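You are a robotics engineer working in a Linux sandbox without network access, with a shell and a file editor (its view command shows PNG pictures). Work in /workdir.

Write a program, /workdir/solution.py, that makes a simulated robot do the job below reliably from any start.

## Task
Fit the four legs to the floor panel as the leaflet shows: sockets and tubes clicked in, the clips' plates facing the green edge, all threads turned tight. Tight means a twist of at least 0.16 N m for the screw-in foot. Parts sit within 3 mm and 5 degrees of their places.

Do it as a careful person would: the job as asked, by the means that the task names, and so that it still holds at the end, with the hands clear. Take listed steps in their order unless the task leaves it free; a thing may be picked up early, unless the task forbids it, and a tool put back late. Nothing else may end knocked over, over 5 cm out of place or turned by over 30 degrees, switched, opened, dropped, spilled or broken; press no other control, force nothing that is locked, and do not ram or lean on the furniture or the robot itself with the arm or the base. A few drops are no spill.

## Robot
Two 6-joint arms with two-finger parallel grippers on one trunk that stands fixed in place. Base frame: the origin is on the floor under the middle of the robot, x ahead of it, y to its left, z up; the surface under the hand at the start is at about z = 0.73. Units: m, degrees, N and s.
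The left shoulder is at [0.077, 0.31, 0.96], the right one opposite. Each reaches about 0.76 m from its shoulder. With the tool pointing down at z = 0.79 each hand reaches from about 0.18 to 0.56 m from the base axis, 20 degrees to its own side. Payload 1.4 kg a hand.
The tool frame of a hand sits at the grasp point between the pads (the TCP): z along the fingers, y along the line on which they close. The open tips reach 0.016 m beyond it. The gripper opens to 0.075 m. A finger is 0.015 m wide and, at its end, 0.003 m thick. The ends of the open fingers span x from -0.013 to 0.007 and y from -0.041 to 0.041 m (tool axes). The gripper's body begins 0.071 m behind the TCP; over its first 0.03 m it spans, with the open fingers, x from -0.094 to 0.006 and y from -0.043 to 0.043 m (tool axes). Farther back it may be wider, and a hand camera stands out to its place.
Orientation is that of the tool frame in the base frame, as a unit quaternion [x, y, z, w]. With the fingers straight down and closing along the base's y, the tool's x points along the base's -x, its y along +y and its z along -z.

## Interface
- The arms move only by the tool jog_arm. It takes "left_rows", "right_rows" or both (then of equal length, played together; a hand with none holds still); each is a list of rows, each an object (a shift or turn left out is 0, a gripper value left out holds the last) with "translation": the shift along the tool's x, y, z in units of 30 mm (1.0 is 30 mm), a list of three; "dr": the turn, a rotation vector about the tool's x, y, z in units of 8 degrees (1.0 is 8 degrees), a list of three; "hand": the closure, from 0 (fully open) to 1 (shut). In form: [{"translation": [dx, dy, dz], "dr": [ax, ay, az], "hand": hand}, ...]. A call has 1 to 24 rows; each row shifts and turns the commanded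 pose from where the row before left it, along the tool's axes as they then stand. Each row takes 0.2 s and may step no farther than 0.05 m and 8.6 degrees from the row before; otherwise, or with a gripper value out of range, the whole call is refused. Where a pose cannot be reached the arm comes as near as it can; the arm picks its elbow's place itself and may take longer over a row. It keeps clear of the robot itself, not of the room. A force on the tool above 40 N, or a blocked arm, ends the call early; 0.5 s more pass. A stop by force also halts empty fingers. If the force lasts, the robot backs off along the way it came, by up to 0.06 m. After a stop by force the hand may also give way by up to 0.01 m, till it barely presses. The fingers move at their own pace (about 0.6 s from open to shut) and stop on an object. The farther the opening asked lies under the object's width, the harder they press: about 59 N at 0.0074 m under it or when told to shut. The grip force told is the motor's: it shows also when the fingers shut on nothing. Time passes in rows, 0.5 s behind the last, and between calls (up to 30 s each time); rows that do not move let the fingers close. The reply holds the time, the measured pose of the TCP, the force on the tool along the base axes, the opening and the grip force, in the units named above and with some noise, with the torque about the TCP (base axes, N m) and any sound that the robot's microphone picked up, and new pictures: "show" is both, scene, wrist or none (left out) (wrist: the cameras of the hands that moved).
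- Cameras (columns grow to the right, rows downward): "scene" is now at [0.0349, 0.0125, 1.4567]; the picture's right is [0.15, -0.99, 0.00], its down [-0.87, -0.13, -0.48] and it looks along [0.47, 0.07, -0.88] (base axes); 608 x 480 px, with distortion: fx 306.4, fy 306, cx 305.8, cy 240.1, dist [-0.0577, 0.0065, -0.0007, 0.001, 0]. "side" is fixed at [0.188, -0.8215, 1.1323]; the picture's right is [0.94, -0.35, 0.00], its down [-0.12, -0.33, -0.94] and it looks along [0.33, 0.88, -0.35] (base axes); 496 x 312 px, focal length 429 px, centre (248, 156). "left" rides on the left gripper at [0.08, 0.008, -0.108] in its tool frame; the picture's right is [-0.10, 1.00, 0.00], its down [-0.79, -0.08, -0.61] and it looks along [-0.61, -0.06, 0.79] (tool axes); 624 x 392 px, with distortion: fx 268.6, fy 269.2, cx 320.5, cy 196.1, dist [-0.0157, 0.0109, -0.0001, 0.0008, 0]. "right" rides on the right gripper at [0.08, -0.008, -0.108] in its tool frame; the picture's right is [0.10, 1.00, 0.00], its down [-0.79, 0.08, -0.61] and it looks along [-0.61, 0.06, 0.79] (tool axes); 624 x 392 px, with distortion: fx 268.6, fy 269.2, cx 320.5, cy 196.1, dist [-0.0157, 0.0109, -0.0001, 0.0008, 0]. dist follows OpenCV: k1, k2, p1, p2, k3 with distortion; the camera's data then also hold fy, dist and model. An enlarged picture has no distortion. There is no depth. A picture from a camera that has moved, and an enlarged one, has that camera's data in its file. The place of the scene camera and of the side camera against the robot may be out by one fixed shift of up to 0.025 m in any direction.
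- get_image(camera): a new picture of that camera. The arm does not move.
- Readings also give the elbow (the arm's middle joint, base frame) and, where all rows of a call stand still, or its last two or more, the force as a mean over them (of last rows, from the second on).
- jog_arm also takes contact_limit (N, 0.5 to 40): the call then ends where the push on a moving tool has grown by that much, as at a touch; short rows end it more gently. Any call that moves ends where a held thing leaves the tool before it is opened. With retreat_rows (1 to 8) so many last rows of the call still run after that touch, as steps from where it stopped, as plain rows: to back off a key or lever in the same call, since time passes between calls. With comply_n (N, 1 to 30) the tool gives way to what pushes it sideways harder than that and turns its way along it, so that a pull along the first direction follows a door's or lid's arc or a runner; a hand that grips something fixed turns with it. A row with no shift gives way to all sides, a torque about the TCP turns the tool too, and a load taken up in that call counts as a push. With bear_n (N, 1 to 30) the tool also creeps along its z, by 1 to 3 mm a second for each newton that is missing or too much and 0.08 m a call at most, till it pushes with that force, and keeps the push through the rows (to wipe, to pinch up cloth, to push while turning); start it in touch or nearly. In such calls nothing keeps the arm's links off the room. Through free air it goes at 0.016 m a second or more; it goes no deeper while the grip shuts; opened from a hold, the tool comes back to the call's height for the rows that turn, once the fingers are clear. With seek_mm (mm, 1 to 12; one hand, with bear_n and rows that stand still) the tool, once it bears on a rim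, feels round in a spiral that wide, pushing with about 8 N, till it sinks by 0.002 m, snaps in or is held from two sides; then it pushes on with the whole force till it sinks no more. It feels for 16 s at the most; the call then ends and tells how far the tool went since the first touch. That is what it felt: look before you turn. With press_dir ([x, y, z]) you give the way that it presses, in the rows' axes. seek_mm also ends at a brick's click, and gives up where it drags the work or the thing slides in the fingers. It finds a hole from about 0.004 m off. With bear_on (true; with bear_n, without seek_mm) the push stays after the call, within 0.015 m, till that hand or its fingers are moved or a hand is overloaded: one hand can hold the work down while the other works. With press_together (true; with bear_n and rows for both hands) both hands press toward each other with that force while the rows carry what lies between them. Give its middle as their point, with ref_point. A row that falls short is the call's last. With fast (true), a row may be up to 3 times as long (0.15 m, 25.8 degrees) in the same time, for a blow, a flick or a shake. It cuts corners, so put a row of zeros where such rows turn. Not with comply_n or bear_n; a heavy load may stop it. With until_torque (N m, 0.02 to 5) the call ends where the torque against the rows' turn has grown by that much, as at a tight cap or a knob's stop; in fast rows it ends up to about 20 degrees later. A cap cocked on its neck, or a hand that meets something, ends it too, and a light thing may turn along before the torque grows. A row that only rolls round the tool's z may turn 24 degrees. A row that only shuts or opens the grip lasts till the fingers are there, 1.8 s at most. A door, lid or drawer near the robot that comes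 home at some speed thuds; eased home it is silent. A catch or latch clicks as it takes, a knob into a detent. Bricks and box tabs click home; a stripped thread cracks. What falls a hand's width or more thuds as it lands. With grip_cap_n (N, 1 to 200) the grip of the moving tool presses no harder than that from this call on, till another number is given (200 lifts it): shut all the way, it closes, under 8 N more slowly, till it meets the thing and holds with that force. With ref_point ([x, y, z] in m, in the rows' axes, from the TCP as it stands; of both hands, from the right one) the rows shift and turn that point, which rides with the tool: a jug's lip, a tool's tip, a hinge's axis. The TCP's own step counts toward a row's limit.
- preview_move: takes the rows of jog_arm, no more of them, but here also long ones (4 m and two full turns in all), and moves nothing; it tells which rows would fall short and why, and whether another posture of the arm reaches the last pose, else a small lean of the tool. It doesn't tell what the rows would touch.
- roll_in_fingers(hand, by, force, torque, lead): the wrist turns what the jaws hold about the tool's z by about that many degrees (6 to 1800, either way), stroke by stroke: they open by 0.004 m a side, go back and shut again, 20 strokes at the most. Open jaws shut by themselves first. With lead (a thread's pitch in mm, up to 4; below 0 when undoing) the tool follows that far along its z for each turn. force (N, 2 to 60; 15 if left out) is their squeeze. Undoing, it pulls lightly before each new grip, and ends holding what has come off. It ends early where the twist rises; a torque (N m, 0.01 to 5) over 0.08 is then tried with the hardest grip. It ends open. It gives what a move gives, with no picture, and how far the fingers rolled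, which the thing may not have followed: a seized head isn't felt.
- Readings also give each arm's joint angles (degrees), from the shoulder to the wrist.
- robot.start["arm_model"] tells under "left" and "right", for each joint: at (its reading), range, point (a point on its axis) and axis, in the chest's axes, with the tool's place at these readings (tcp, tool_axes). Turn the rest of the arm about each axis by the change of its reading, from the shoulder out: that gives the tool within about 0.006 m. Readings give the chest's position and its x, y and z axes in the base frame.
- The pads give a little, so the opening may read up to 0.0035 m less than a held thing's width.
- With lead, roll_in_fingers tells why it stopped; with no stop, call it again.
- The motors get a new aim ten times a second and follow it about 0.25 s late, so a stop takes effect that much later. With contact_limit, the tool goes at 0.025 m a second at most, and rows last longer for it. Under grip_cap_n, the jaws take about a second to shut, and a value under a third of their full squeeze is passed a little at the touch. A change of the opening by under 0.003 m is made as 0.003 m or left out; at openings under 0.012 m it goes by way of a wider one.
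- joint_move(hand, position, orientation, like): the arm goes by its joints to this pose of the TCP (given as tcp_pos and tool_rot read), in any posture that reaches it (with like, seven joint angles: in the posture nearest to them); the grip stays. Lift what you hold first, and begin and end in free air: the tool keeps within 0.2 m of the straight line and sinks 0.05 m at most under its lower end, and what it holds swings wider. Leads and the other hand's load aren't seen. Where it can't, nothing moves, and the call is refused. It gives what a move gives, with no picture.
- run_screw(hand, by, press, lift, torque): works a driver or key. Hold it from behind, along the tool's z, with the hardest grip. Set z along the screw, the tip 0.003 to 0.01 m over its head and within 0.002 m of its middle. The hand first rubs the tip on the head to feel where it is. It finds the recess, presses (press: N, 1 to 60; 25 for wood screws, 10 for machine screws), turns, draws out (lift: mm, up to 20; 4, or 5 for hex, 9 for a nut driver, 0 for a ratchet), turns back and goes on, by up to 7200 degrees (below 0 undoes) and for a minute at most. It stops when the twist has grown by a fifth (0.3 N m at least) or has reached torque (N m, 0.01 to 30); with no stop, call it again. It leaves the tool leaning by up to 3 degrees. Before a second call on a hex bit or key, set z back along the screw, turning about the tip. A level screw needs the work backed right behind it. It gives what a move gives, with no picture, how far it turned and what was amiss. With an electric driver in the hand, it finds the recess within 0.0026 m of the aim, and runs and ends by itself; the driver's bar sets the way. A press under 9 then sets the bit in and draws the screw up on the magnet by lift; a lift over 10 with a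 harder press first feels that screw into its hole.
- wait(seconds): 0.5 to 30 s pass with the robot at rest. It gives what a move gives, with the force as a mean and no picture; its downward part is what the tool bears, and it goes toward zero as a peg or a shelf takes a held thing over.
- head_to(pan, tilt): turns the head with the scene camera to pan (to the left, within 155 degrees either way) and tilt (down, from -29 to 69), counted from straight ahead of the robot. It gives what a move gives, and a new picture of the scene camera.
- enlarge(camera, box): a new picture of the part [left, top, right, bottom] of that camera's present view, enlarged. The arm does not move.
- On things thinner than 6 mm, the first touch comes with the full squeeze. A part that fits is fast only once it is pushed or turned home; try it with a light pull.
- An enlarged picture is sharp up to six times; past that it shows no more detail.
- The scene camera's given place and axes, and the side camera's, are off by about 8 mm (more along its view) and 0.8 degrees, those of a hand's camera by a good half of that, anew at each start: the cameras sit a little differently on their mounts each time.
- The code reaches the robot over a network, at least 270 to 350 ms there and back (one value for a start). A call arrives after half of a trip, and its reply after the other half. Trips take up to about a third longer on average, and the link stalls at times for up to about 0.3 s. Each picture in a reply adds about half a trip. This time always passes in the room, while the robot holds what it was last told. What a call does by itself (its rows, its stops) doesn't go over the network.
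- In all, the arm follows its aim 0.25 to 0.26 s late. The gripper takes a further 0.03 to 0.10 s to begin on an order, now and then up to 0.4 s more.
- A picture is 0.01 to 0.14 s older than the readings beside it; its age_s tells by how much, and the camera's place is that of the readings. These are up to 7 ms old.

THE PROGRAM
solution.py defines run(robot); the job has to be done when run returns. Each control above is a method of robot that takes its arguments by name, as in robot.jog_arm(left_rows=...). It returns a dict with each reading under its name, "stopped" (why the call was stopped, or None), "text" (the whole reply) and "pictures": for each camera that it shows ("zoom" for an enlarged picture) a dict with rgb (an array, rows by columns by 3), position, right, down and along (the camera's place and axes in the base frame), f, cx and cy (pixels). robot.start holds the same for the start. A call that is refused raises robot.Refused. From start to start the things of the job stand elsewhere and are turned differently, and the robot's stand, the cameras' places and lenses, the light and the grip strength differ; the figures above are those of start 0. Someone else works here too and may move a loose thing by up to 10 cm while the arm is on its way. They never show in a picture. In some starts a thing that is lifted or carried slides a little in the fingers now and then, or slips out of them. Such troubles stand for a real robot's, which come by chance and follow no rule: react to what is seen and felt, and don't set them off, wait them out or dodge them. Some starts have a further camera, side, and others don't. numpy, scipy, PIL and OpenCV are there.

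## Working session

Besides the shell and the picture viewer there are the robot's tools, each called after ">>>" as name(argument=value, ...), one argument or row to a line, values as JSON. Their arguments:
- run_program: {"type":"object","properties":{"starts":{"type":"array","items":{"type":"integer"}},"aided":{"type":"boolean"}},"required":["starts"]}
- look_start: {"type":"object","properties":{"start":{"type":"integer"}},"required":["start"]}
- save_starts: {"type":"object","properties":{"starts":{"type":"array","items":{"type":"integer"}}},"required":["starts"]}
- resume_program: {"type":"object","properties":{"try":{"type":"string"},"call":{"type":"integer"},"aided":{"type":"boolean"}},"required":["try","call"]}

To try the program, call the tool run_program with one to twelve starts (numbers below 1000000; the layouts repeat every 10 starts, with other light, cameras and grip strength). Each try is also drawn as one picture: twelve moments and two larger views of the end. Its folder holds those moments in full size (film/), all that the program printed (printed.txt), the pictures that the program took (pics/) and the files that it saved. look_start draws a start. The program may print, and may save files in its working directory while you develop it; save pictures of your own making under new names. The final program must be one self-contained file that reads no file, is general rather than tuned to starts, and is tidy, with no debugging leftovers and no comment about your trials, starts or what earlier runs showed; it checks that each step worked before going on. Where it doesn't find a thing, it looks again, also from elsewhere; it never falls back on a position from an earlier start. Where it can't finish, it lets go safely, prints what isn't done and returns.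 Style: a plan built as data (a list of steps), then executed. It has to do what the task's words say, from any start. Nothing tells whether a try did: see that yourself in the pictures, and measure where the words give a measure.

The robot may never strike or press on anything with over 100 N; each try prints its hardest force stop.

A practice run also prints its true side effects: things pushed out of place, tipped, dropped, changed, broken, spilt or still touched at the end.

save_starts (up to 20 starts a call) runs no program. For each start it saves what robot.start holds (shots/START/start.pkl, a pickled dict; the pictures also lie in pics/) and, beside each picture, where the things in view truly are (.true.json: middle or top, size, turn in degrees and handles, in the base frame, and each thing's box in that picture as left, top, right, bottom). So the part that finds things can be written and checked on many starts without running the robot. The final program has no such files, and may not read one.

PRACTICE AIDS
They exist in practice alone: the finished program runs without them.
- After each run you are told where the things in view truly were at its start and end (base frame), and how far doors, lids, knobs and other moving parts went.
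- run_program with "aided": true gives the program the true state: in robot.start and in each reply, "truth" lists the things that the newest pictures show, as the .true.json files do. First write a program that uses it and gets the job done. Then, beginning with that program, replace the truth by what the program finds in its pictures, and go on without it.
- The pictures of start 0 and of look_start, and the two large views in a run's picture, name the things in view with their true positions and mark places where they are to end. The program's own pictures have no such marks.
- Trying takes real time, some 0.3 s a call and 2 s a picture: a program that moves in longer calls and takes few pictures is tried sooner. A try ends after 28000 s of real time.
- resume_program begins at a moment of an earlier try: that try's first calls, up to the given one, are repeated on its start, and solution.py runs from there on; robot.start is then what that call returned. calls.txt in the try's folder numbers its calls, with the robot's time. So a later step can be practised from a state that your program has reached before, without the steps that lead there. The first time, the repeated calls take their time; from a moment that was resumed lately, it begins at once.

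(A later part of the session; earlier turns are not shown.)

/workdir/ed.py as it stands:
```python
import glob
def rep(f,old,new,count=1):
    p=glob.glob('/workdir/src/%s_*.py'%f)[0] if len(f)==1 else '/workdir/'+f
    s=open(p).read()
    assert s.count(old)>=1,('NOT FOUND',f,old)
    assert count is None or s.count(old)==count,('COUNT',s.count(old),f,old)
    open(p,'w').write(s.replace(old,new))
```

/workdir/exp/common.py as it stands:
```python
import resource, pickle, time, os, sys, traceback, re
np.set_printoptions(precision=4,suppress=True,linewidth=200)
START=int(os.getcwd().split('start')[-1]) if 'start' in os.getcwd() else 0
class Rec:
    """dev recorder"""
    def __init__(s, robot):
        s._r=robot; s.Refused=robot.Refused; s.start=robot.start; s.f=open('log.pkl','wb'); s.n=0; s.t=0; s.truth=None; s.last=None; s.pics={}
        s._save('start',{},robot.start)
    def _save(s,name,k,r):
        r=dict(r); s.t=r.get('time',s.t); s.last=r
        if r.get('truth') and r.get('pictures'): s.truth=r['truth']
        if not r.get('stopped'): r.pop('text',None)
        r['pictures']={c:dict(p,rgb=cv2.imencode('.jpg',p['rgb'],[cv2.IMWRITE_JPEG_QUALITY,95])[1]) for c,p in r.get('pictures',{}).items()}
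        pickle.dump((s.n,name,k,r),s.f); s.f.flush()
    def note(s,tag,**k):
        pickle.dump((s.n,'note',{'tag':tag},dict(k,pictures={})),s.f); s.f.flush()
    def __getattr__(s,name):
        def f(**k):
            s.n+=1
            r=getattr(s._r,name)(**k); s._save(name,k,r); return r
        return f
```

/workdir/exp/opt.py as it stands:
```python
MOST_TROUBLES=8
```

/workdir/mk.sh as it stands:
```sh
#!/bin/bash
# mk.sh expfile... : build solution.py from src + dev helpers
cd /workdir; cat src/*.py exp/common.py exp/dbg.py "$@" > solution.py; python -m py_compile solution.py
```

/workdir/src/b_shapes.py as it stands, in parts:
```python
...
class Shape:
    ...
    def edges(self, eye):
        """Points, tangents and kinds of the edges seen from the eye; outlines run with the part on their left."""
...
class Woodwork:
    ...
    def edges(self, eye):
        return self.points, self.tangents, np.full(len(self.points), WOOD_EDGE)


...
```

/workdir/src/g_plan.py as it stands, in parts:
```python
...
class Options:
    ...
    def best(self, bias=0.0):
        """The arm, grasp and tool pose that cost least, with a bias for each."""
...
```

```bash
cd /workdir && cat src/c_vision.py
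```

```text
# --------------------------------------------------------------------------------------
# Seeing: fitting the kit's edges to pictures
# --------------------------------------------------------------------------------------

def stated_camera(picture):
    axes = np.stack([picture["right"], picture["down"], picture["along"]], 1)
    return pose(Rotation.from_matrix(axes).as_matrix(), picture["position"])


def spread(metres, degrees):
    """Covariance of a pose that is known to about so much."""
    return np.diag(np.concatenate([np.broadcast_to(metres, 3), np.broadcast_to(degrees, 3) * DEG]) ** 2)


def sample(image, pixels):
    flat = pixels.reshape(len(pixels), -1, 2).astype(np.float32)
    values = cv2.remap(image, flat, None, cv2.INTER_LINEAR, borderMode=cv2.BORDER_REPLICATE)
    return values.reshape(pixels.shape[:-1] + image.shape[2:])


class View:
    """A picture, the pose of its camera in the board's frame, and what is hidden in it."""

    def __init__(self, picture, camera):
        self.rgb = np.asarray(picture["rgb"], np.float32)
        self.size = np.array(self.rgb.shape[1::-1])
        self.focal = np.array([picture["f"], picture.get("fy", picture["f"])], float)
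        self.centre = np.array([picture["cx"], picture["cy"]], float)
        self.dist = np.array(picture.get("dist", np.zeros(5)), float)
        self.camera = camera
        self.hidden = np.zeros(self.rgb.shape[:2], np.uint8)

    @property
    def eye(self):
        return self.camera[:3, 3]

    def project(self, points):
        local = (points - self.eye) @ self.camera[:3, :3]
        flat = np.clip(local[..., :2] / np.maximum(local[..., 2:], 5 * MM), -2.0, 2.0)
        if self.dist.any():
            k1, k2, p1, p2 = self.dist[:4]
            x, y = flat[..., 0], flat[..., 1]
            r2 = x * x + y * y
            gain = 1 + k1 * r2 + k2 * r2 * r2
            flat = np.stack([x * gain + 2 * p1 * x * y + p2 * (r2 + 2 * x * x),
                             y * gain + 2 * p2 * x * y + p1 * (r2 + 2 * y * y)], -1)
        return flat * self.focal + self.centre

    def ray(self, pixels):
        """The lines of sight through pixels, with the distortion left out."""
        flat = (pixels - self.centre) / self.focal
        return np.concatenate([flat, np.ones_like(flat[..., :1])], -1) @ self.camera[:3, :3].T

    def on_level(self, pixel, z):
        ray = self.ray(pixel)
        return self.eye + ray * (z - self.eye[2]) / min(ray[2], -0.05)

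    def copy(self, **changes):
        other = copy.copy(self)
        vars(other).update({"hidden": self.hidden.copy(), **changes})
        other.size = np.array(other.hidden.shape[::-1])
        return other

    def shrunk(self, scale):
        rgb, hidden = (cv2.resize(image, None, fx=scale, fy=scale, interpolation=cv2.INTER_AREA) for image in (self.rgb, self.hidden))
        return self.copy(rgb=rgb, hidden=hidden, focal=self.focal * scale, centre=(self.centre + 0.5) * scale - 0.5)

    def cropped(self, corner, size):
        """An empty square of this view, to paint on."""
        return self.copy(hidden=np.zeros((size, size), np.uint8), centre=self.centre - corner)

    def shows(self, pixels, border=3):
        within = np.all((pixels > border) & (pixels < self.size - 1 - border), -1)
        index = np.clip(pixels + 0.5, 0, self.size - 1).astype(int)
        return within & (self.hidden[index[..., 1], index[..., 0]] == 0)

    def paint(self, mask, pieces, margin=0):
        for piece in pieces:
            hull = cv2.convexHull(np.round(self.project(piece) * 4).astype(np.int32))
            cv2.fillConvexPoly(mask, hull, 1, shift=2)
            if margin:
                cv2.polylines(mask, [hull], True, 1, 2 * margin, shift=2)
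        return mask

    def hide(self, pieces, margin=3):
        self.paint(self.hidden, pieces, margin)

    def warmth(self, blur=1.0):
        soft = cv2.GaussianBlur(self.rgb, (0, 0), blur)
        return np.log((soft[..., 0] + 6) / (soft[..., 2] + 6))


def find_edges(view, shape, points, tangents, kinds, reach):
    """Looks across each model edge for an edge in the picture, within reach (pixels, one for each point).

    Returns the pixels, their normals, the offsets at which edges lie, and the edges' contrast.
    """
    pixels = view.project(points)
    along = unit(view.project(points + 1e-4 * tangents) - pixels)
    normals = along[:, ::-1] * [-1, 1]
    stride = max(0.5, reach.max() / 14)
    offsets = np.arange(-int(reach.max() / stride) - 5, int(reach.max() / stride) + 6) * stride
    line = pixels[:, None] + offsets[:, None] * normals[:, None]
    profile = sum(sample(view.rgb, line + s * max(1, stride) * along[:, None]) for s in (-1, 0, 1)) / 3
    sigma = max(1.0 / stride, 1.0)
    light = profile.mean(2)
    level = light.mean(1, keepdims=True) + 15
    rise = ndimage.gaussian_filter1d(light, sigma, order=1) * sigma * 2.5 / level
    tint = ndimage.gaussian_filter1d(profile[..., 0] - profile[..., 2], sigma, order=1) * sigma * 2.5 / level
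    either = np.hypot(rise, tint)
    outline = np.hypot(np.maximum(rise, 0), tint) if shape.dark else either
    wood = -ndimage.gaussian_filter1d(profile[..., 0], sigma, order=1) * sigma * 2.5 / level
    stripe = (ndimage.gaussian_filter1d(light, sigma) - ndimage.gaussian_filter1d(light, 2.5 * sigma)) * 2.5 / level
    strength = np.choose(kinds[:, None], [outline, either, stripe, wood])
    before, middle, after = strength[:, :-2], strength[:, 1:-1], strength[:, 2:]
    closeness = (offsets[1:-1] / reach[:, None]) ** 2
    peaks = np.where((middle > before) & (middle >= after) & (closeness <= 1), middle * np.exp(-0.7 * closeness), 0)
    rows, best = np.arange(len(points)), peaks.argmax(1)
    a, b, c = before[rows, best], middle[rows, best], after[rows, best]
    found = offsets[best + 1] + stride * np.clip(0.5 * (a - c) / np.minimum(a - 2 * b + c, -1e-9), -0.5, 0.5)
    return pixels, normals, found, np.where(peaks[rows, best] > 0, b, 0)


class Edges:
    """A shape's edges at pose T, measured against a view. The reach is in metres at the edge, or in pixels."""

    def __init__(self, view, shape, T, reach, in_pixels=False):
        points, tangents, kinds = shape.edges(apply(inverse(T), view.eye))
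        points, tangents = apply(T, points), tangents @ T[:3, :3].T
        shown = view.shows(view.project(points))
        points, tangents, self.kinds = points[shown], tangents[shown], kinds[shown]
        self.points, self.slope, self.error, self.hit = points, points, np.zeros(0), np.zeros(0, bool)
        if len(points):
            pixel = np.maximum((points - view.eye) @ view.camera[:3, 2], 0.02) / view.focal[0]
            window = np.full(len(points), float(reach)) if in_pixels else np.maximum(reach / pixel, 2.0)
            pixels, normals, found, contrast = find_edges(view, shape, points, tangents, self.kinds, window)
            slope = np.stack([np.sum((view.project(points + 1e-5 * e) - pixels) * normals, 1) for e in np.eye(3)], 1) / 1e-5
            noise = np.maximum(window / 5, 0.35) * np.where(self.kinds == CREASE, 1.6, 1.0)
            good = contrast > 0.07
            self.points, self.slope, self.error = points[good], (slope / noise[:, None])[good], (found / noise)[good]
            self.hit = good & (abs(found) < np.maximum(1.0, 0 if in_pixels else 0.7 * MM / pixel))

    def rows(self, pivot):
        """How each error changes with a shift of the pivot and a turn about it."""
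        return np.concatenate([self.slope, np.cross(self.points - pivot, self.slope)], 1)

    def share(self, *kinds):
        """The share of the edge points of these kinds that lie on an edge in the picture."""
        chosen = np.isin(self.kinds, kinds)
        return self.hit[chosen].sum() / (chosen.sum() + 2)

    @property
    def support(self):
        return self.share(OUTLINE, CREASE, STRIPE, WOOD_EDGE)


@dataclass
class Fit:
    pose: np.ndarray
    covariance: np.ndarray                          # of a shift of the pivot and a turn about it
    edges: Edges


def turned_about(T, pivot, step):
    R = rot(step[3:])
    return pose(R, pivot + step[:3] - R @ pivot) @ T


def mismatch(A, B, pivot):
    """The shift of the pivot and the turn about it that carry pose A to pose B."""
    D = B @ inverse(A)
    return np.concatenate([(D[..., :3, :3] @ pivot[..., None])[..., 0] + D[..., :3, 3] - pivot, rotvec(D[..., :3, :3])], -1)


def robust_step(rows, error, covariance, drift):
    """The step that best removes the errors, heeding few of the large ones, and its covariance."""
    prior, step = np.linalg.inv(covariance), np.zeros(len(drift))
    for softness in (3.0, 2.0, 1.5, 1.0, 1.0):
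        weight = 0.25 / (1 + ((error - rows @ step) / softness) ** 2)
        information = (rows.T * weight) @ rows + prior
        step = np.linalg.solve(information, (rows.T * weight) @ error - prior @ drift)
    return step, np.linalg.inv(information)


def fit(shape, view, T, covariance, reaches, pivot=None, in_pixels=False, expected=None):
    """Moves a shape from pose T till its edges lie on those in the view, narrowing the search through the reaches.

    The covariance tells how far the shape may be from the expected pose (T, if none is given).
    """
    expected = T if expected is None else expected
    anchor = shape.middle if pivot is None else apply(inverse(expected), pivot)
    for reach in reaches:
        edges, centre = Edges(view, shape, T, reach, in_pixels), apply(T, anchor)
        step, doubt = robust_step(edges.rows(centre), edges.error, covariance, mismatch(expected, T, apply(expected, anchor)))
        T = turned_about(T, centre, step)
    if shape.round:
        T = pose(swing(expected[:3, 2], T[:3, 2]) @ expected[:3, :3], T[:3, 3])
    return Fit(T, doubt, edges)


CLOSE_REACHES = np.array([4, 2.5, 1.5, 1, 0.7]) * MM


def fit_widely(shape, view, T, covariance, pivot, steps, good_enough):
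    """Fits a part seen from close by; where that is poor, also from each of the steps away from pose T."""
    found = fit(shape, view, T, covariance, CLOSE_REACHES, pivot)
    if found.edges.support > good_enough:
        return found
    starts = [turned_about(T, pivot, np.array(step)) for step in steps]
    starts.sort(key=lambda start: -fit(shape, view, start, covariance, CLOSE_REACHES[:2], pivot).edges.support)
    others = [fit(shape, view, start, 2 * covariance, np.append(4 * MM, CLOSE_REACHES), pivot) for start in starts[:4]]
    best = max(others, key=lambda other: other.edges.support)
    return best if best.edges.support > found.edges.support + 0.08 else found


def right_way_round(view, found, covariance):
    """A tube's fit, or the one end for end where that clearly meets its stripes and bore better."""
    turned = fit(SHAPES["tube"], view, found.pose @ END_FOR_END, covariance, CLOSE_REACHES[2:])
    return turned if turned.edges.share(CREASE, STRIPE) > max(found.edges.share(CREASE, STRIPE) + 0.15, 0.5) else found


def locate_camera(view, panel, pivot, covariance, play, reaches, landmarks=()):
    """Corrects the view's camera from the woodwork's edges, and the pose of the panel, which lies loose.

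    Play is how far the panel may have slid. Landmarks are (view, shape, pose on the panel) of things fitted to it.
    Returns the panel's pose, the camera's covariance, and the edges of the board and of the panel.
    """
    prior = np.diag(np.concatenate([np.zeros(6), [play ** 2, play ** 2, (play / 0.2) ** 2]]))
    prior[:6, :6] = covariance
    drift = np.zeros(9)
    for reach in reaches:
        groups = [Edges(view, FIXTURE_EDGES, np.eye(4), reach, True), Edges(view, PANEL_EDGES, panel, reach, True)]
        for own_view, shape, T in landmarks:
            own_view.camera = view.camera
            groups.append(Edges(own_view, shape, panel @ T, reach, True))
        rows = [np.column_stack([g.rows(pivot), g.rows(panel[:3, 3])[:, [0, 1, 5]] * (g is not groups[0])]) for g in groups]
        step, doubt = robust_step(np.concatenate(rows), np.concatenate([g.error for g in groups]), prior, drift)
        drift += step
        view.camera = inverse(turned_about(np.eye(4), pivot, step[:6])) @ view.camera
        panel = turned_about(panel, panel[:3, 3], np.array([*step[6:8], 0, 0, 0, step[8]]))
    return panel, doubt[:6, :6], groups[0], groups[1]


def search_board(view):
    """The board's pose in the frame of the view's camera pose, from the pattern of blue and wood."""
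    cell = 5 * MM
    xs, ys = np.arange(0.05, 1.0, cell), np.arange(-0.9, 0.9, cell)
    grid = np.stack(np.broadcast_arrays(xs[:, None], ys, BOARD_TOP), -1)
    flat = sample(view.warmth(), view.project(grid))
    local = np.stack(np.broadcast_arrays(np.arange(-0.2, 0.22, cell)[:, None], np.arange(-0.49, 0.49, cell), 0.0), -1)
    best = (-1.0, None)
    for yaw in np.arange(-24, 25, 2) * DEG:
        pattern = (ground(local @ rot(EZ * yaw)) != BOARD_TOP).astype(np.float32)
        _, score, _, (column, row) = cv2.minMaxLoc(cv2.matchTemplate(flat, pattern, cv2.TM_CCOEFF_NORMED))
        if score > best[0]:
            best = (score, pose(rot(EZ * yaw), np.array([xs[row], ys[column], 0]) - local[0, 0]))
    return best[1] if best[0] > 0.4 else None


def shown_ground(view, panel, border):
    """Points on and round the board that the view shows, and which of them are on the blue."""
    points = corners(np.arange(-0.185, 0.21, 0.011), np.arange(-0.48, 0.49, 0.011), [0])
    points[:, 2] = ground(points, panel)
    points = points[view.shows(view.project(points), border)]
    return points, points[:, 2] == BOARD_TOP


def search_camera(view, panel, pivot, metres, degrees):
    """Turns and shifts the view's camera about the pivot till the pattern of blue and wood is met."""
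    points, blue = shown_ground(view, panel, 25)
    if min(blue.sum(), (~blue).sum()) < 20:
        return
    wanted = unit(blue.mean() - blue)
    random = np.random.default_rng(0)
    best, width = np.zeros(6), np.array([metres] * 3 + [degrees * DEG] * 3)
    for blur in (10, 7, 5, 3, 2):
        warmth = view.warmth(blur)
        steps = best + np.concatenate([np.zeros((1, 6)), random.normal(size=(150, 6))]) * width
        moved = (points - pivot) @ np.swapaxes(rot(steps[:, 3:]), 1, 2) + (pivot + steps[:, None, :3])
        seen = sample(warmth, view.project(moved))
        score = unit(seen - seen.mean(1, keepdims=True)) @ wanted
        best, width = steps[np.argsort(-score)[:5]].mean(0), width * 0.6
    view.camera = inverse(turned_about(np.eye(4), pivot, best)) @ view.camera


def search_panel(view):
    """The panel's rough pose: where its edges have wood within and none without."""
    tries = corners(np.arange(-0.11, 0.111, 0.006), np.arange(-0.11, 0.111, 0.006), np.arange(-30, 31, 3) * DEG)
    rim = corners((-0.115, 0.135), np.linspace(-0.13, 0.13, 9), [PANEL_TOP])
    sides = corners(np.linspace(-0.1, 0.12, 8), (-0.15, 0.15), [PANEL_TOP])
    outward = np.concatenate([np.sign(rim) * EX, np.sign(sides) * EY]) * 0.009
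    poses, warmth = pose(rot(tries[:, 2:] * EZ), tries * [1, 1, 0]), view.warmth(4)
    within, without = (sample(warmth, view.project(apply(poses, np.concatenate([rim, sides]) + way * outward))) for way in (-1, 1))
    return poses[(within - without).sum(1).argmax()]


# --------------------------------------------------------------------------------------
# Finding the loose parts
# --------------------------------------------------------------------------------------

def tilted(*tilts):
    """Axes of a round part for each (tilt from upright in degrees, number of directions)."""
    return [tool_axes(k * 2 * np.pi / count, np.pi - tilt * DEG) for tilt, count in tilts for k in range(count)]


def spun(tip, count):
    return [rot(EZ * k * 2 * np.pi / count) @ rot(tip * DEG) for k in range(count)]


RESTING = {                                         # the ways in which a part lies on a flat top
    "socket": tilted((0, 1), (26, 16), (109, 18), (180, 1)),
    "tube": tilted((0, 1), (90, 40), (180, 1)),
    "foot": tilted((0, 1), (63, 18), (180, 1)),
    "clip": spun(EX * 0, 30) + spun(EY * -90, 16) + spun(EX * 90, 16),
}
LEANING = {                                         # and further ones against something
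    "socket": tilted((13, 8), (45, 14), (80, 14)),
    "tube": tilted((20, 8), (45, 12), (78, 30), (102, 30)),
    "foot": tilted((18, 8), (35, 12), (50, 14), (90, 14), (160, 8)),
    "clip": spun(EY * 90, 12),
}


def stitched(overview, pictures, focal=1400.0):
    """One view made of enlarged pictures, each as bright as its part of the overview."""
    tiles = [View(picture, overview.camera) for picture in pictures]
    spans = np.array([(-tile.centre / tile.focal, (tile.size - tile.centre) / tile.focal) for tile in tiles])
    centre, size = -spans.min((0, 1)) * focal, np.ceil(np.ptp(spans, axis=(0, 1)) * focal).astype(int).tolist()
    view = View({"rgb": np.zeros((size[1], size[0], 3)), "f": focal, "cx": centre[0], "cy": centre[1]}, overview.camera)
    view.hidden[:] = 1
    for tile in tiles:
        rays = tile.ray(corners(*(np.linspace(0.1, 0.9, 20) * n for n in tile.size), [0])[:, :2]) + tile.eye
        gain = np.median((sample(overview.rgb, overview.project(rays)[None]) + 5) / (sample(tile.rgb, tile.project(rays)[None]) + 5))
        scale = focal / tile.focal
        onto = np.column_stack([np.diag(scale), centre - scale * tile.centre])
        cv2.warpAffine(tile.rgb * np.float32(gain), onto, size, view.rgb, cv2.INTER_LINEAR, cv2.BORDER_TRANSPARENT)
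        cv2.warpAffine(tile.hidden, onto, size, view.hidden, cv2.INTER_NEAREST, cv2.BORDER_TRANSPARENT)
    return view


def rested(shape, T, eye, panel):
    """Pose T, slid along the line of sight till the part rests on the woodwork."""
    middle = apply(T, shape.middle)
    slides = (np.arange(TABLE_TOP + 0.005, PANEL_TOP + 0.075, 0.7 * MM) - middle[2])[:, None] * (eye - middle) / (eye - middle)[2]
    points = apply(T, shape.points) + slides[:, None]
    clear = (points[..., 2] - ground(points, panel, 2 * MM, holes=True)).min(1) > -0.4 * MM
    return shift(*slides[clear.argmax()]) @ T


@dataclass
class Guess:
    kind: str
    pose: np.ndarray
    resting: bool
    cover: float = 1.3
    score: float = 0.0


def grain_of(view):
    """How the picture's edges run at each pixel: a vector at twice their angle, of length 1 for a clear edge."""
    light = np.log(cv2.GaussianBlur(view.rgb.mean(2), (0, 0), 0.9) + 15)
    dx, dy = (cv2.Sobel(light, cv2.CV_32F, *order, scale=1 / 8) for order in ((1, 0), (0, 1)))
    grain = np.dstack([dy * dy - dx * dx, -2 * dx * dy]) / (dx * dx + dy * dy + 0.025 ** 2)[..., None]
    return cv2.GaussianBlur(grain, (0, 0), 0.8)


class Finder:
    """Finds parts in a view by their colour, which is neither the board's blue nor wood, and by their outline."""
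    CELL = 1.6 * MM

    def __init__(self, view, panel):
        self.view, self.panel, self.grain = view, panel, grain_of(view)
        self.small = small = view.shrunk(min(1.0, norm(view.eye - view.on_level(view.size / 2, BOARD_TOP)) / view.focal[0] / self.CELL))
        points, blue = shown_ground(small, panel, 2)
        warmth, light = small.warmth(0.6), small.rgb.mean(2)
        cold, warm, bright = (np.median(sample(image, small.project(points[chosen])[None])) if chosen.any() else np.nan
                              for image, chosen in ((warmth, blue), (warmth, ~blue), (light, blue)))
        self.light = light / bright
        tone = (warmth - cold) / (warm - cold)
        coloured = np.clip(np.minimum((tone - 0.11) / 0.06, (0.72 - tone) / 0.1), -1, 1)
        dark = np.clip((0.30 - self.light) / 0.08, -1, 1)
        self.zone = self._mask([corners((TABLE[0] + 0.003, 0.232), (TABLE[2] + 0.004, TABLE[3] - 0.004), [TABLE_TOP])])
        plain = self.zone & ~self._mask([apply(panel, mark) for mark in PANEL_MARKS], 1)
        self.likeness = np.where(plain, np.maximum(coloured, np.where(tone < 1.0, dark, -1)), np.maximum(dark, 0))
        for T, blocks, holes in ((np.eye(4), RACKS, RACK_HOLES), (panel, [PANEL], PANEL_HOLES)):
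            bores = self._mask([apply(T, circle(r + 2 * MM, z) + [x, y, 0]) for x, y, z, r in holes])
            for block in blocks:
                x0, x1, y0, y1, z = block + np.array([3, -3, 3, -3, 0]) * MM
                top = self._mask([apply(T, corners((x0, x1), (y0, y1), [z]))]) & plain & ~bores & (small.hidden == 0)
                if top.sum() > 100:
                    shade, tint = (image[top] / np.percentile(image[top], 65) for image in (light, tone))
                    self.likeness[top] = np.maximum(self.likeness[top], np.clip(np.maximum(0.58 - shade, 0.78 - tint) / 0.07, -1, 1))
        self.likeness = np.nan_to_num(self.likeness * (small.hidden == 0)).astype(np.float32)
        self.tried = np.zeros_like(self.zone)

    def _mask(self, pieces, margin=0):
        return self.small.paint(np.zeros_like(self.small.hidden), pieces, margin) > 0

    def score(self, shape, found):
        """How well a fit explains the picture: about 1 for a part in full view."""
        inside = self._mask([apply(found.pose, piece) for piece in shape.pieces])
        filled = self.likeness[inside].sum() / (abs(self.likeness[inside]).sum() + 0.15 * inside.sum() + 1)
        shade = np.percentile(self.light[inside], 75) if inside.any() else 0
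        wrong_shade = np.clip((shade - 1.0) / 0.3 if shape.dark else (1.0 - shade) / 0.3, 0, 1)
        return 0.45 * found.edges.share(OUTLINE) + 0.3 * found.edges.share(CREASE, STRIPE) + 0.3 * filled - 0.3 * wrong_shade

    def claim(self, shape, T):
        """Takes a part that is accounted for out of the search."""
        pieces = [apply(T, piece) for piece in shape.pieces]
        self.likeness[self._mask(pieces)] = 0
        self.tried |= self._mask(pieces, 1)
        self.view.hide(pieces, 1)

    def _cover(self, kind, seed):
        """For each way of lying, the pose whose silhouette best covers the patch round the seed, and how well."""
        shape, small = SHAPES[kind], self.small
        place = small.on_level(seed, BOARD_TOP + 0.02)
        half = int(shape.radius * 1.25 * small.focal[0] / ((place - small.eye) @ small.camera[:3, 2])) + 3
        window = cv2.getRectSubPix(self.likeness, (4 * half + 1,) * 2, tuple(map(float, seed)))
        stamp_view = small.cropped(seed - half, 2 * half + 1)
        for number, axes in enumerate(RESTING[kind] + LEANING[kind]):
            T = pose(axes, place - axes @ shape.middle)
            stamp = stamp_view.paint(np.zeros_like(stamp_view.hidden), [apply(T, piece) for piece in shape.pieces])
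            ring = cv2.dilate(stamp, np.ones((5, 5), np.uint8)) - stamp
            match = cv2.matchTemplate(window, np.float32(stamp / stamp.sum() - 0.6 * ring / ring.sum()), cv2.TM_CCORR)
            _, best, _, at = cv2.minMaxLoc(match, stamp[::-1, ::-1].copy())
            T = pose(axes, small.on_level(seed + at - half, place[2]) - axes @ shape.middle)
            yield Guess(kind, T, number < len(RESTING[kind]), best)

    def _align(self, guess):
        """Slides a guess to where the picture's edges run most like its own."""
        shape, view = SHAPES[guess.kind], self.view
        points, tangents, _ = shape.edges(apply(inverse(guess.pose), view.eye))
        pixels, ahead = (view.project(apply(guess.pose, p)) for p in (points, points + 1e-4 * tangents))
        direction = 2 * np.arctan2(*(ahead - pixels).T[::-1])
        offsets = corners(range(-8, 9), range(-8, 9), [0])[:, :2] * max(1, view.focal[0] / self.small.focal[0] / 2.7)
        grain = sample(self.grain, pixels + offsets[:, None])
        response = (grain[..., 0] @ np.cos(direction) + grain[..., 1] @ np.sin(direction)) / (len(points) + 10)
        middle = apply(guess.pose, shape.middle)
        guess.pose = shift(*view.on_level(view.project(middle) + offsets[response.argmax()], middle[2]) - middle) @ guess.pose
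        guess.score = guess.cover + 1.5 * response.max()
        return guess

    def refine(self, guess, reaches=(2, 1.5)):
        shape, T = SHAPES[guess.kind], guess.pose
        tilt = 1.0 if guess.resting else 6.0
        for lateral, stage in ((0.003, reaches), (0.002, (1.2, 1.0))):
            found = fit(shape, self.view, rested(shape, T, self.view.eye, self.panel),
                        spread([lateral, lateral, 0.0007], [tilt, tilt, 10]), np.array(stage) * MM)
            T = found.pose
        return Guess(guess.kind, T, guess.resting, guess.cover,
                     self.score(shape, found) + 0.15 * (guess.cover - 1.3) + 0.04 * guess.resting)

    def seated(self, kind, seat):
        """How well, and just where, a part of this kind shows at its seat on a leg."""
        shape = MOUNTED[kind]
        starts = {"clip": [seat @ pose(R) for R in spun(EX * 0, 24)],
                  "foot": [shift(0, 0, -down * MM) @ seat for down in (0, 3, 6, 9)]}.get(kind, [seat])
        fits = [fit(shape, self.view, T, spread([0.7 * MM, 0.7 * MM, 1.5 * MM], [1, 1, 6]), np.array([3, 2, 1.2, 1]) * MM) for T in starts]
        return max((Guess(kind, found.pose, True, score=self.score(shape, found)) for found in fits), key=lambda g: g.score)

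    def _explain(self, seed):
        """The part that best explains the patch round the seed."""
        guesses = sorted((g for kind in SHAPES for g in self._cover(kind, seed)), key=lambda g: -g.cover)
        guesses = [g for i, g in enumerate(guesses) if g.cover > max(0.55, guesses[0].cover - 0.4) and (i < 30 or g.resting)]
        guesses = sorted(map(self._align, guesses[:70]), key=lambda g: -g.score)
        guesses = [g for g in guesses[:7] if g.score > guesses[0].score - 0.25]
        best = max(map(self.refine, guesses), key=lambda g: g.score, default=None)
        if best is None:
            return None
        freed = [self.refine(Guess(best.kind, best.pose, False, best.cover), reaches) for reaches in ((2, 1.5), (4, 3, 2))]
        best = max(best, *freed, key=lambda g: g.score)
        if best.kind == "tube":
            best = max(best, self.refine(Guess("tube", best.pose @ END_FOR_END, best.resting, best.cover)), key=lambda g: g.score)
        return best

    def search(self, hints=()):
        """Returns a guess for each part that shows and has not been claimed. The hints are tried first."""
        parts = []
        for hint in hints:
            found = max((self.refine(hint, reaches) for reaches in ((2, 1.5), (5, 3, 2))), key=lambda g: g.score)
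            if found.score > 0.7:
                parts.append(found)
                self.claim(SHAPES[found.kind], found.pose)
        for _ in range(40):
            depth = cv2.distanceTransform(np.uint8((self.likeness > 0.3) & self.zone & ~self.tried), cv2.DIST_L2, 3)
            _, thickness, _, seed = cv2.minMaxLoc(depth)
            if thickness < 3.2:
                break
            best = self._explain(np.array(seed))
            if best and best.score > 0.55 and apply(best.pose, SHAPES[best.kind].middle)[0] > TABLE[0] + 0.005:
                parts.append(best)
                self.claim(SHAPES[best.kind], best.pose)
            self.tried |= cv2.circle(np.zeros_like(self.small.hidden), seed, int(1.5 * thickness) + 4, 1, -1) > 0
        return parts
```

```bash
cd /workdir && ls runs | tail -20; grep -h -E "(hand|sight) .* x[0-9]{2}" runs/02[024]_*/log.txt | awk '{for(i=1;i<=NF;i++) if($i=="sup") s=$(i+1); split(s,a,"/"); if(a[1]<0.66) print}' | cut -c1-170 | head -50
```

```text
020_start10
020_start11
020_start12
020_start13
021_start12
022_start15
022_start16
022_start17
022_start18
022_start19
022_start34
023_start9
024_start40
024_start41
024_start42
024_start43
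024_start45
024_start46
024_start47
024_start48
 355  672     sight clip False x32 sup 0.04/137 o0.03 c0.05 slide 0.0 moved (0.0 0.0 0.0|0.0 0.0 0.0) ERR(-46.6 33.6 -0.0) tilt 1.0/0 yaw 60.0/71.0
 297  589     hand tube x50 sup 0.64/54 o0.80 c0.35 moved (0.0 0.3 -0.5|-0.4 -0.3 -0.5) sd (0.2 0.2 0.3|1.4 0.2 1.2) w 0.0307 ERR(-1.5 3.7 0.1) tilt 89.9/90
 306  589     sight tube False x33 sup 0.64/146 o0.85 c0.20 slide 0.0 moved (-0.6 -2.8 0.1|-0.1 0.0 179.9) ERR(0.2 -0.4 0.3) tilt 89.9/90
 308  593     sight tube False x33 sup 0.42/118 o0.64 c0.10 slide 0.0 moved (0.0 0.0 -0.0|0.0 0.0 0.0) ERR(0.2 -0.4 0.3) tilt 89.9/90
 371  671     sight tube False x33 sup 0.34/122 o0.39 c0.16 slide 0.0 moved (-0.0 0.0 0.0|0.0 0.0 0.0) ERR(9.9 -62.3 0.2) tilt 89.9/90
 434  774     hand tube x50 sup 0.51/79 o0.65 c0.18 moved (3.1 -2.0 -3.1|0.8 9.1 -3.3) sd (0.9 0.1 0.7|2.1 0.6 0.5) w 0.0306 ERR(-6.6 1.8 -0.9) tilt 9.7/0
 324  638     sight clip False x32 sup 0.05/126 o0.10 c0.00 slide 0.0 moved (0.0 -0.0 0.0|0.0 0.0 0.0) ERR(54.0 37.9 0.1) tilt 0.7/0 yaw 86.1/76.0
 247  494     sight tube False x33 sup 0.17/154 o0.20 c0.12 slide 0.0 moved (-0.0 0.0 0.0|0.0 0.0 0.0) ERR(-5.0 -47.6 0.5) tilt 89.8/90
 860 1740     sight foot True x20 sup 0.59/121 o0.68 c0.47 slide 0.0 moved (2.6 2.9 4.6|-1.1 1.5 0.0) ERR(-0.5 2.2 0.9) tilt 1.9/15
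```

```bash
cd /workdir && python - <<'E'
from ed import rep
rep('c','return best if best.edges.support > found.edges.support + 0.08 else found','return best if best.edges.support > max(found.edges.support + 0.08, 0.55) else found')
E
./mk.sh exp/opt.py; df -h . | tail -1; free -m | head -2
```

```text
/dev/vda        252G  2.9G   79G   4% /
               total        used        free      shared  buff/cache   available
Mem:            3984         355        3468          13         392        3629
```

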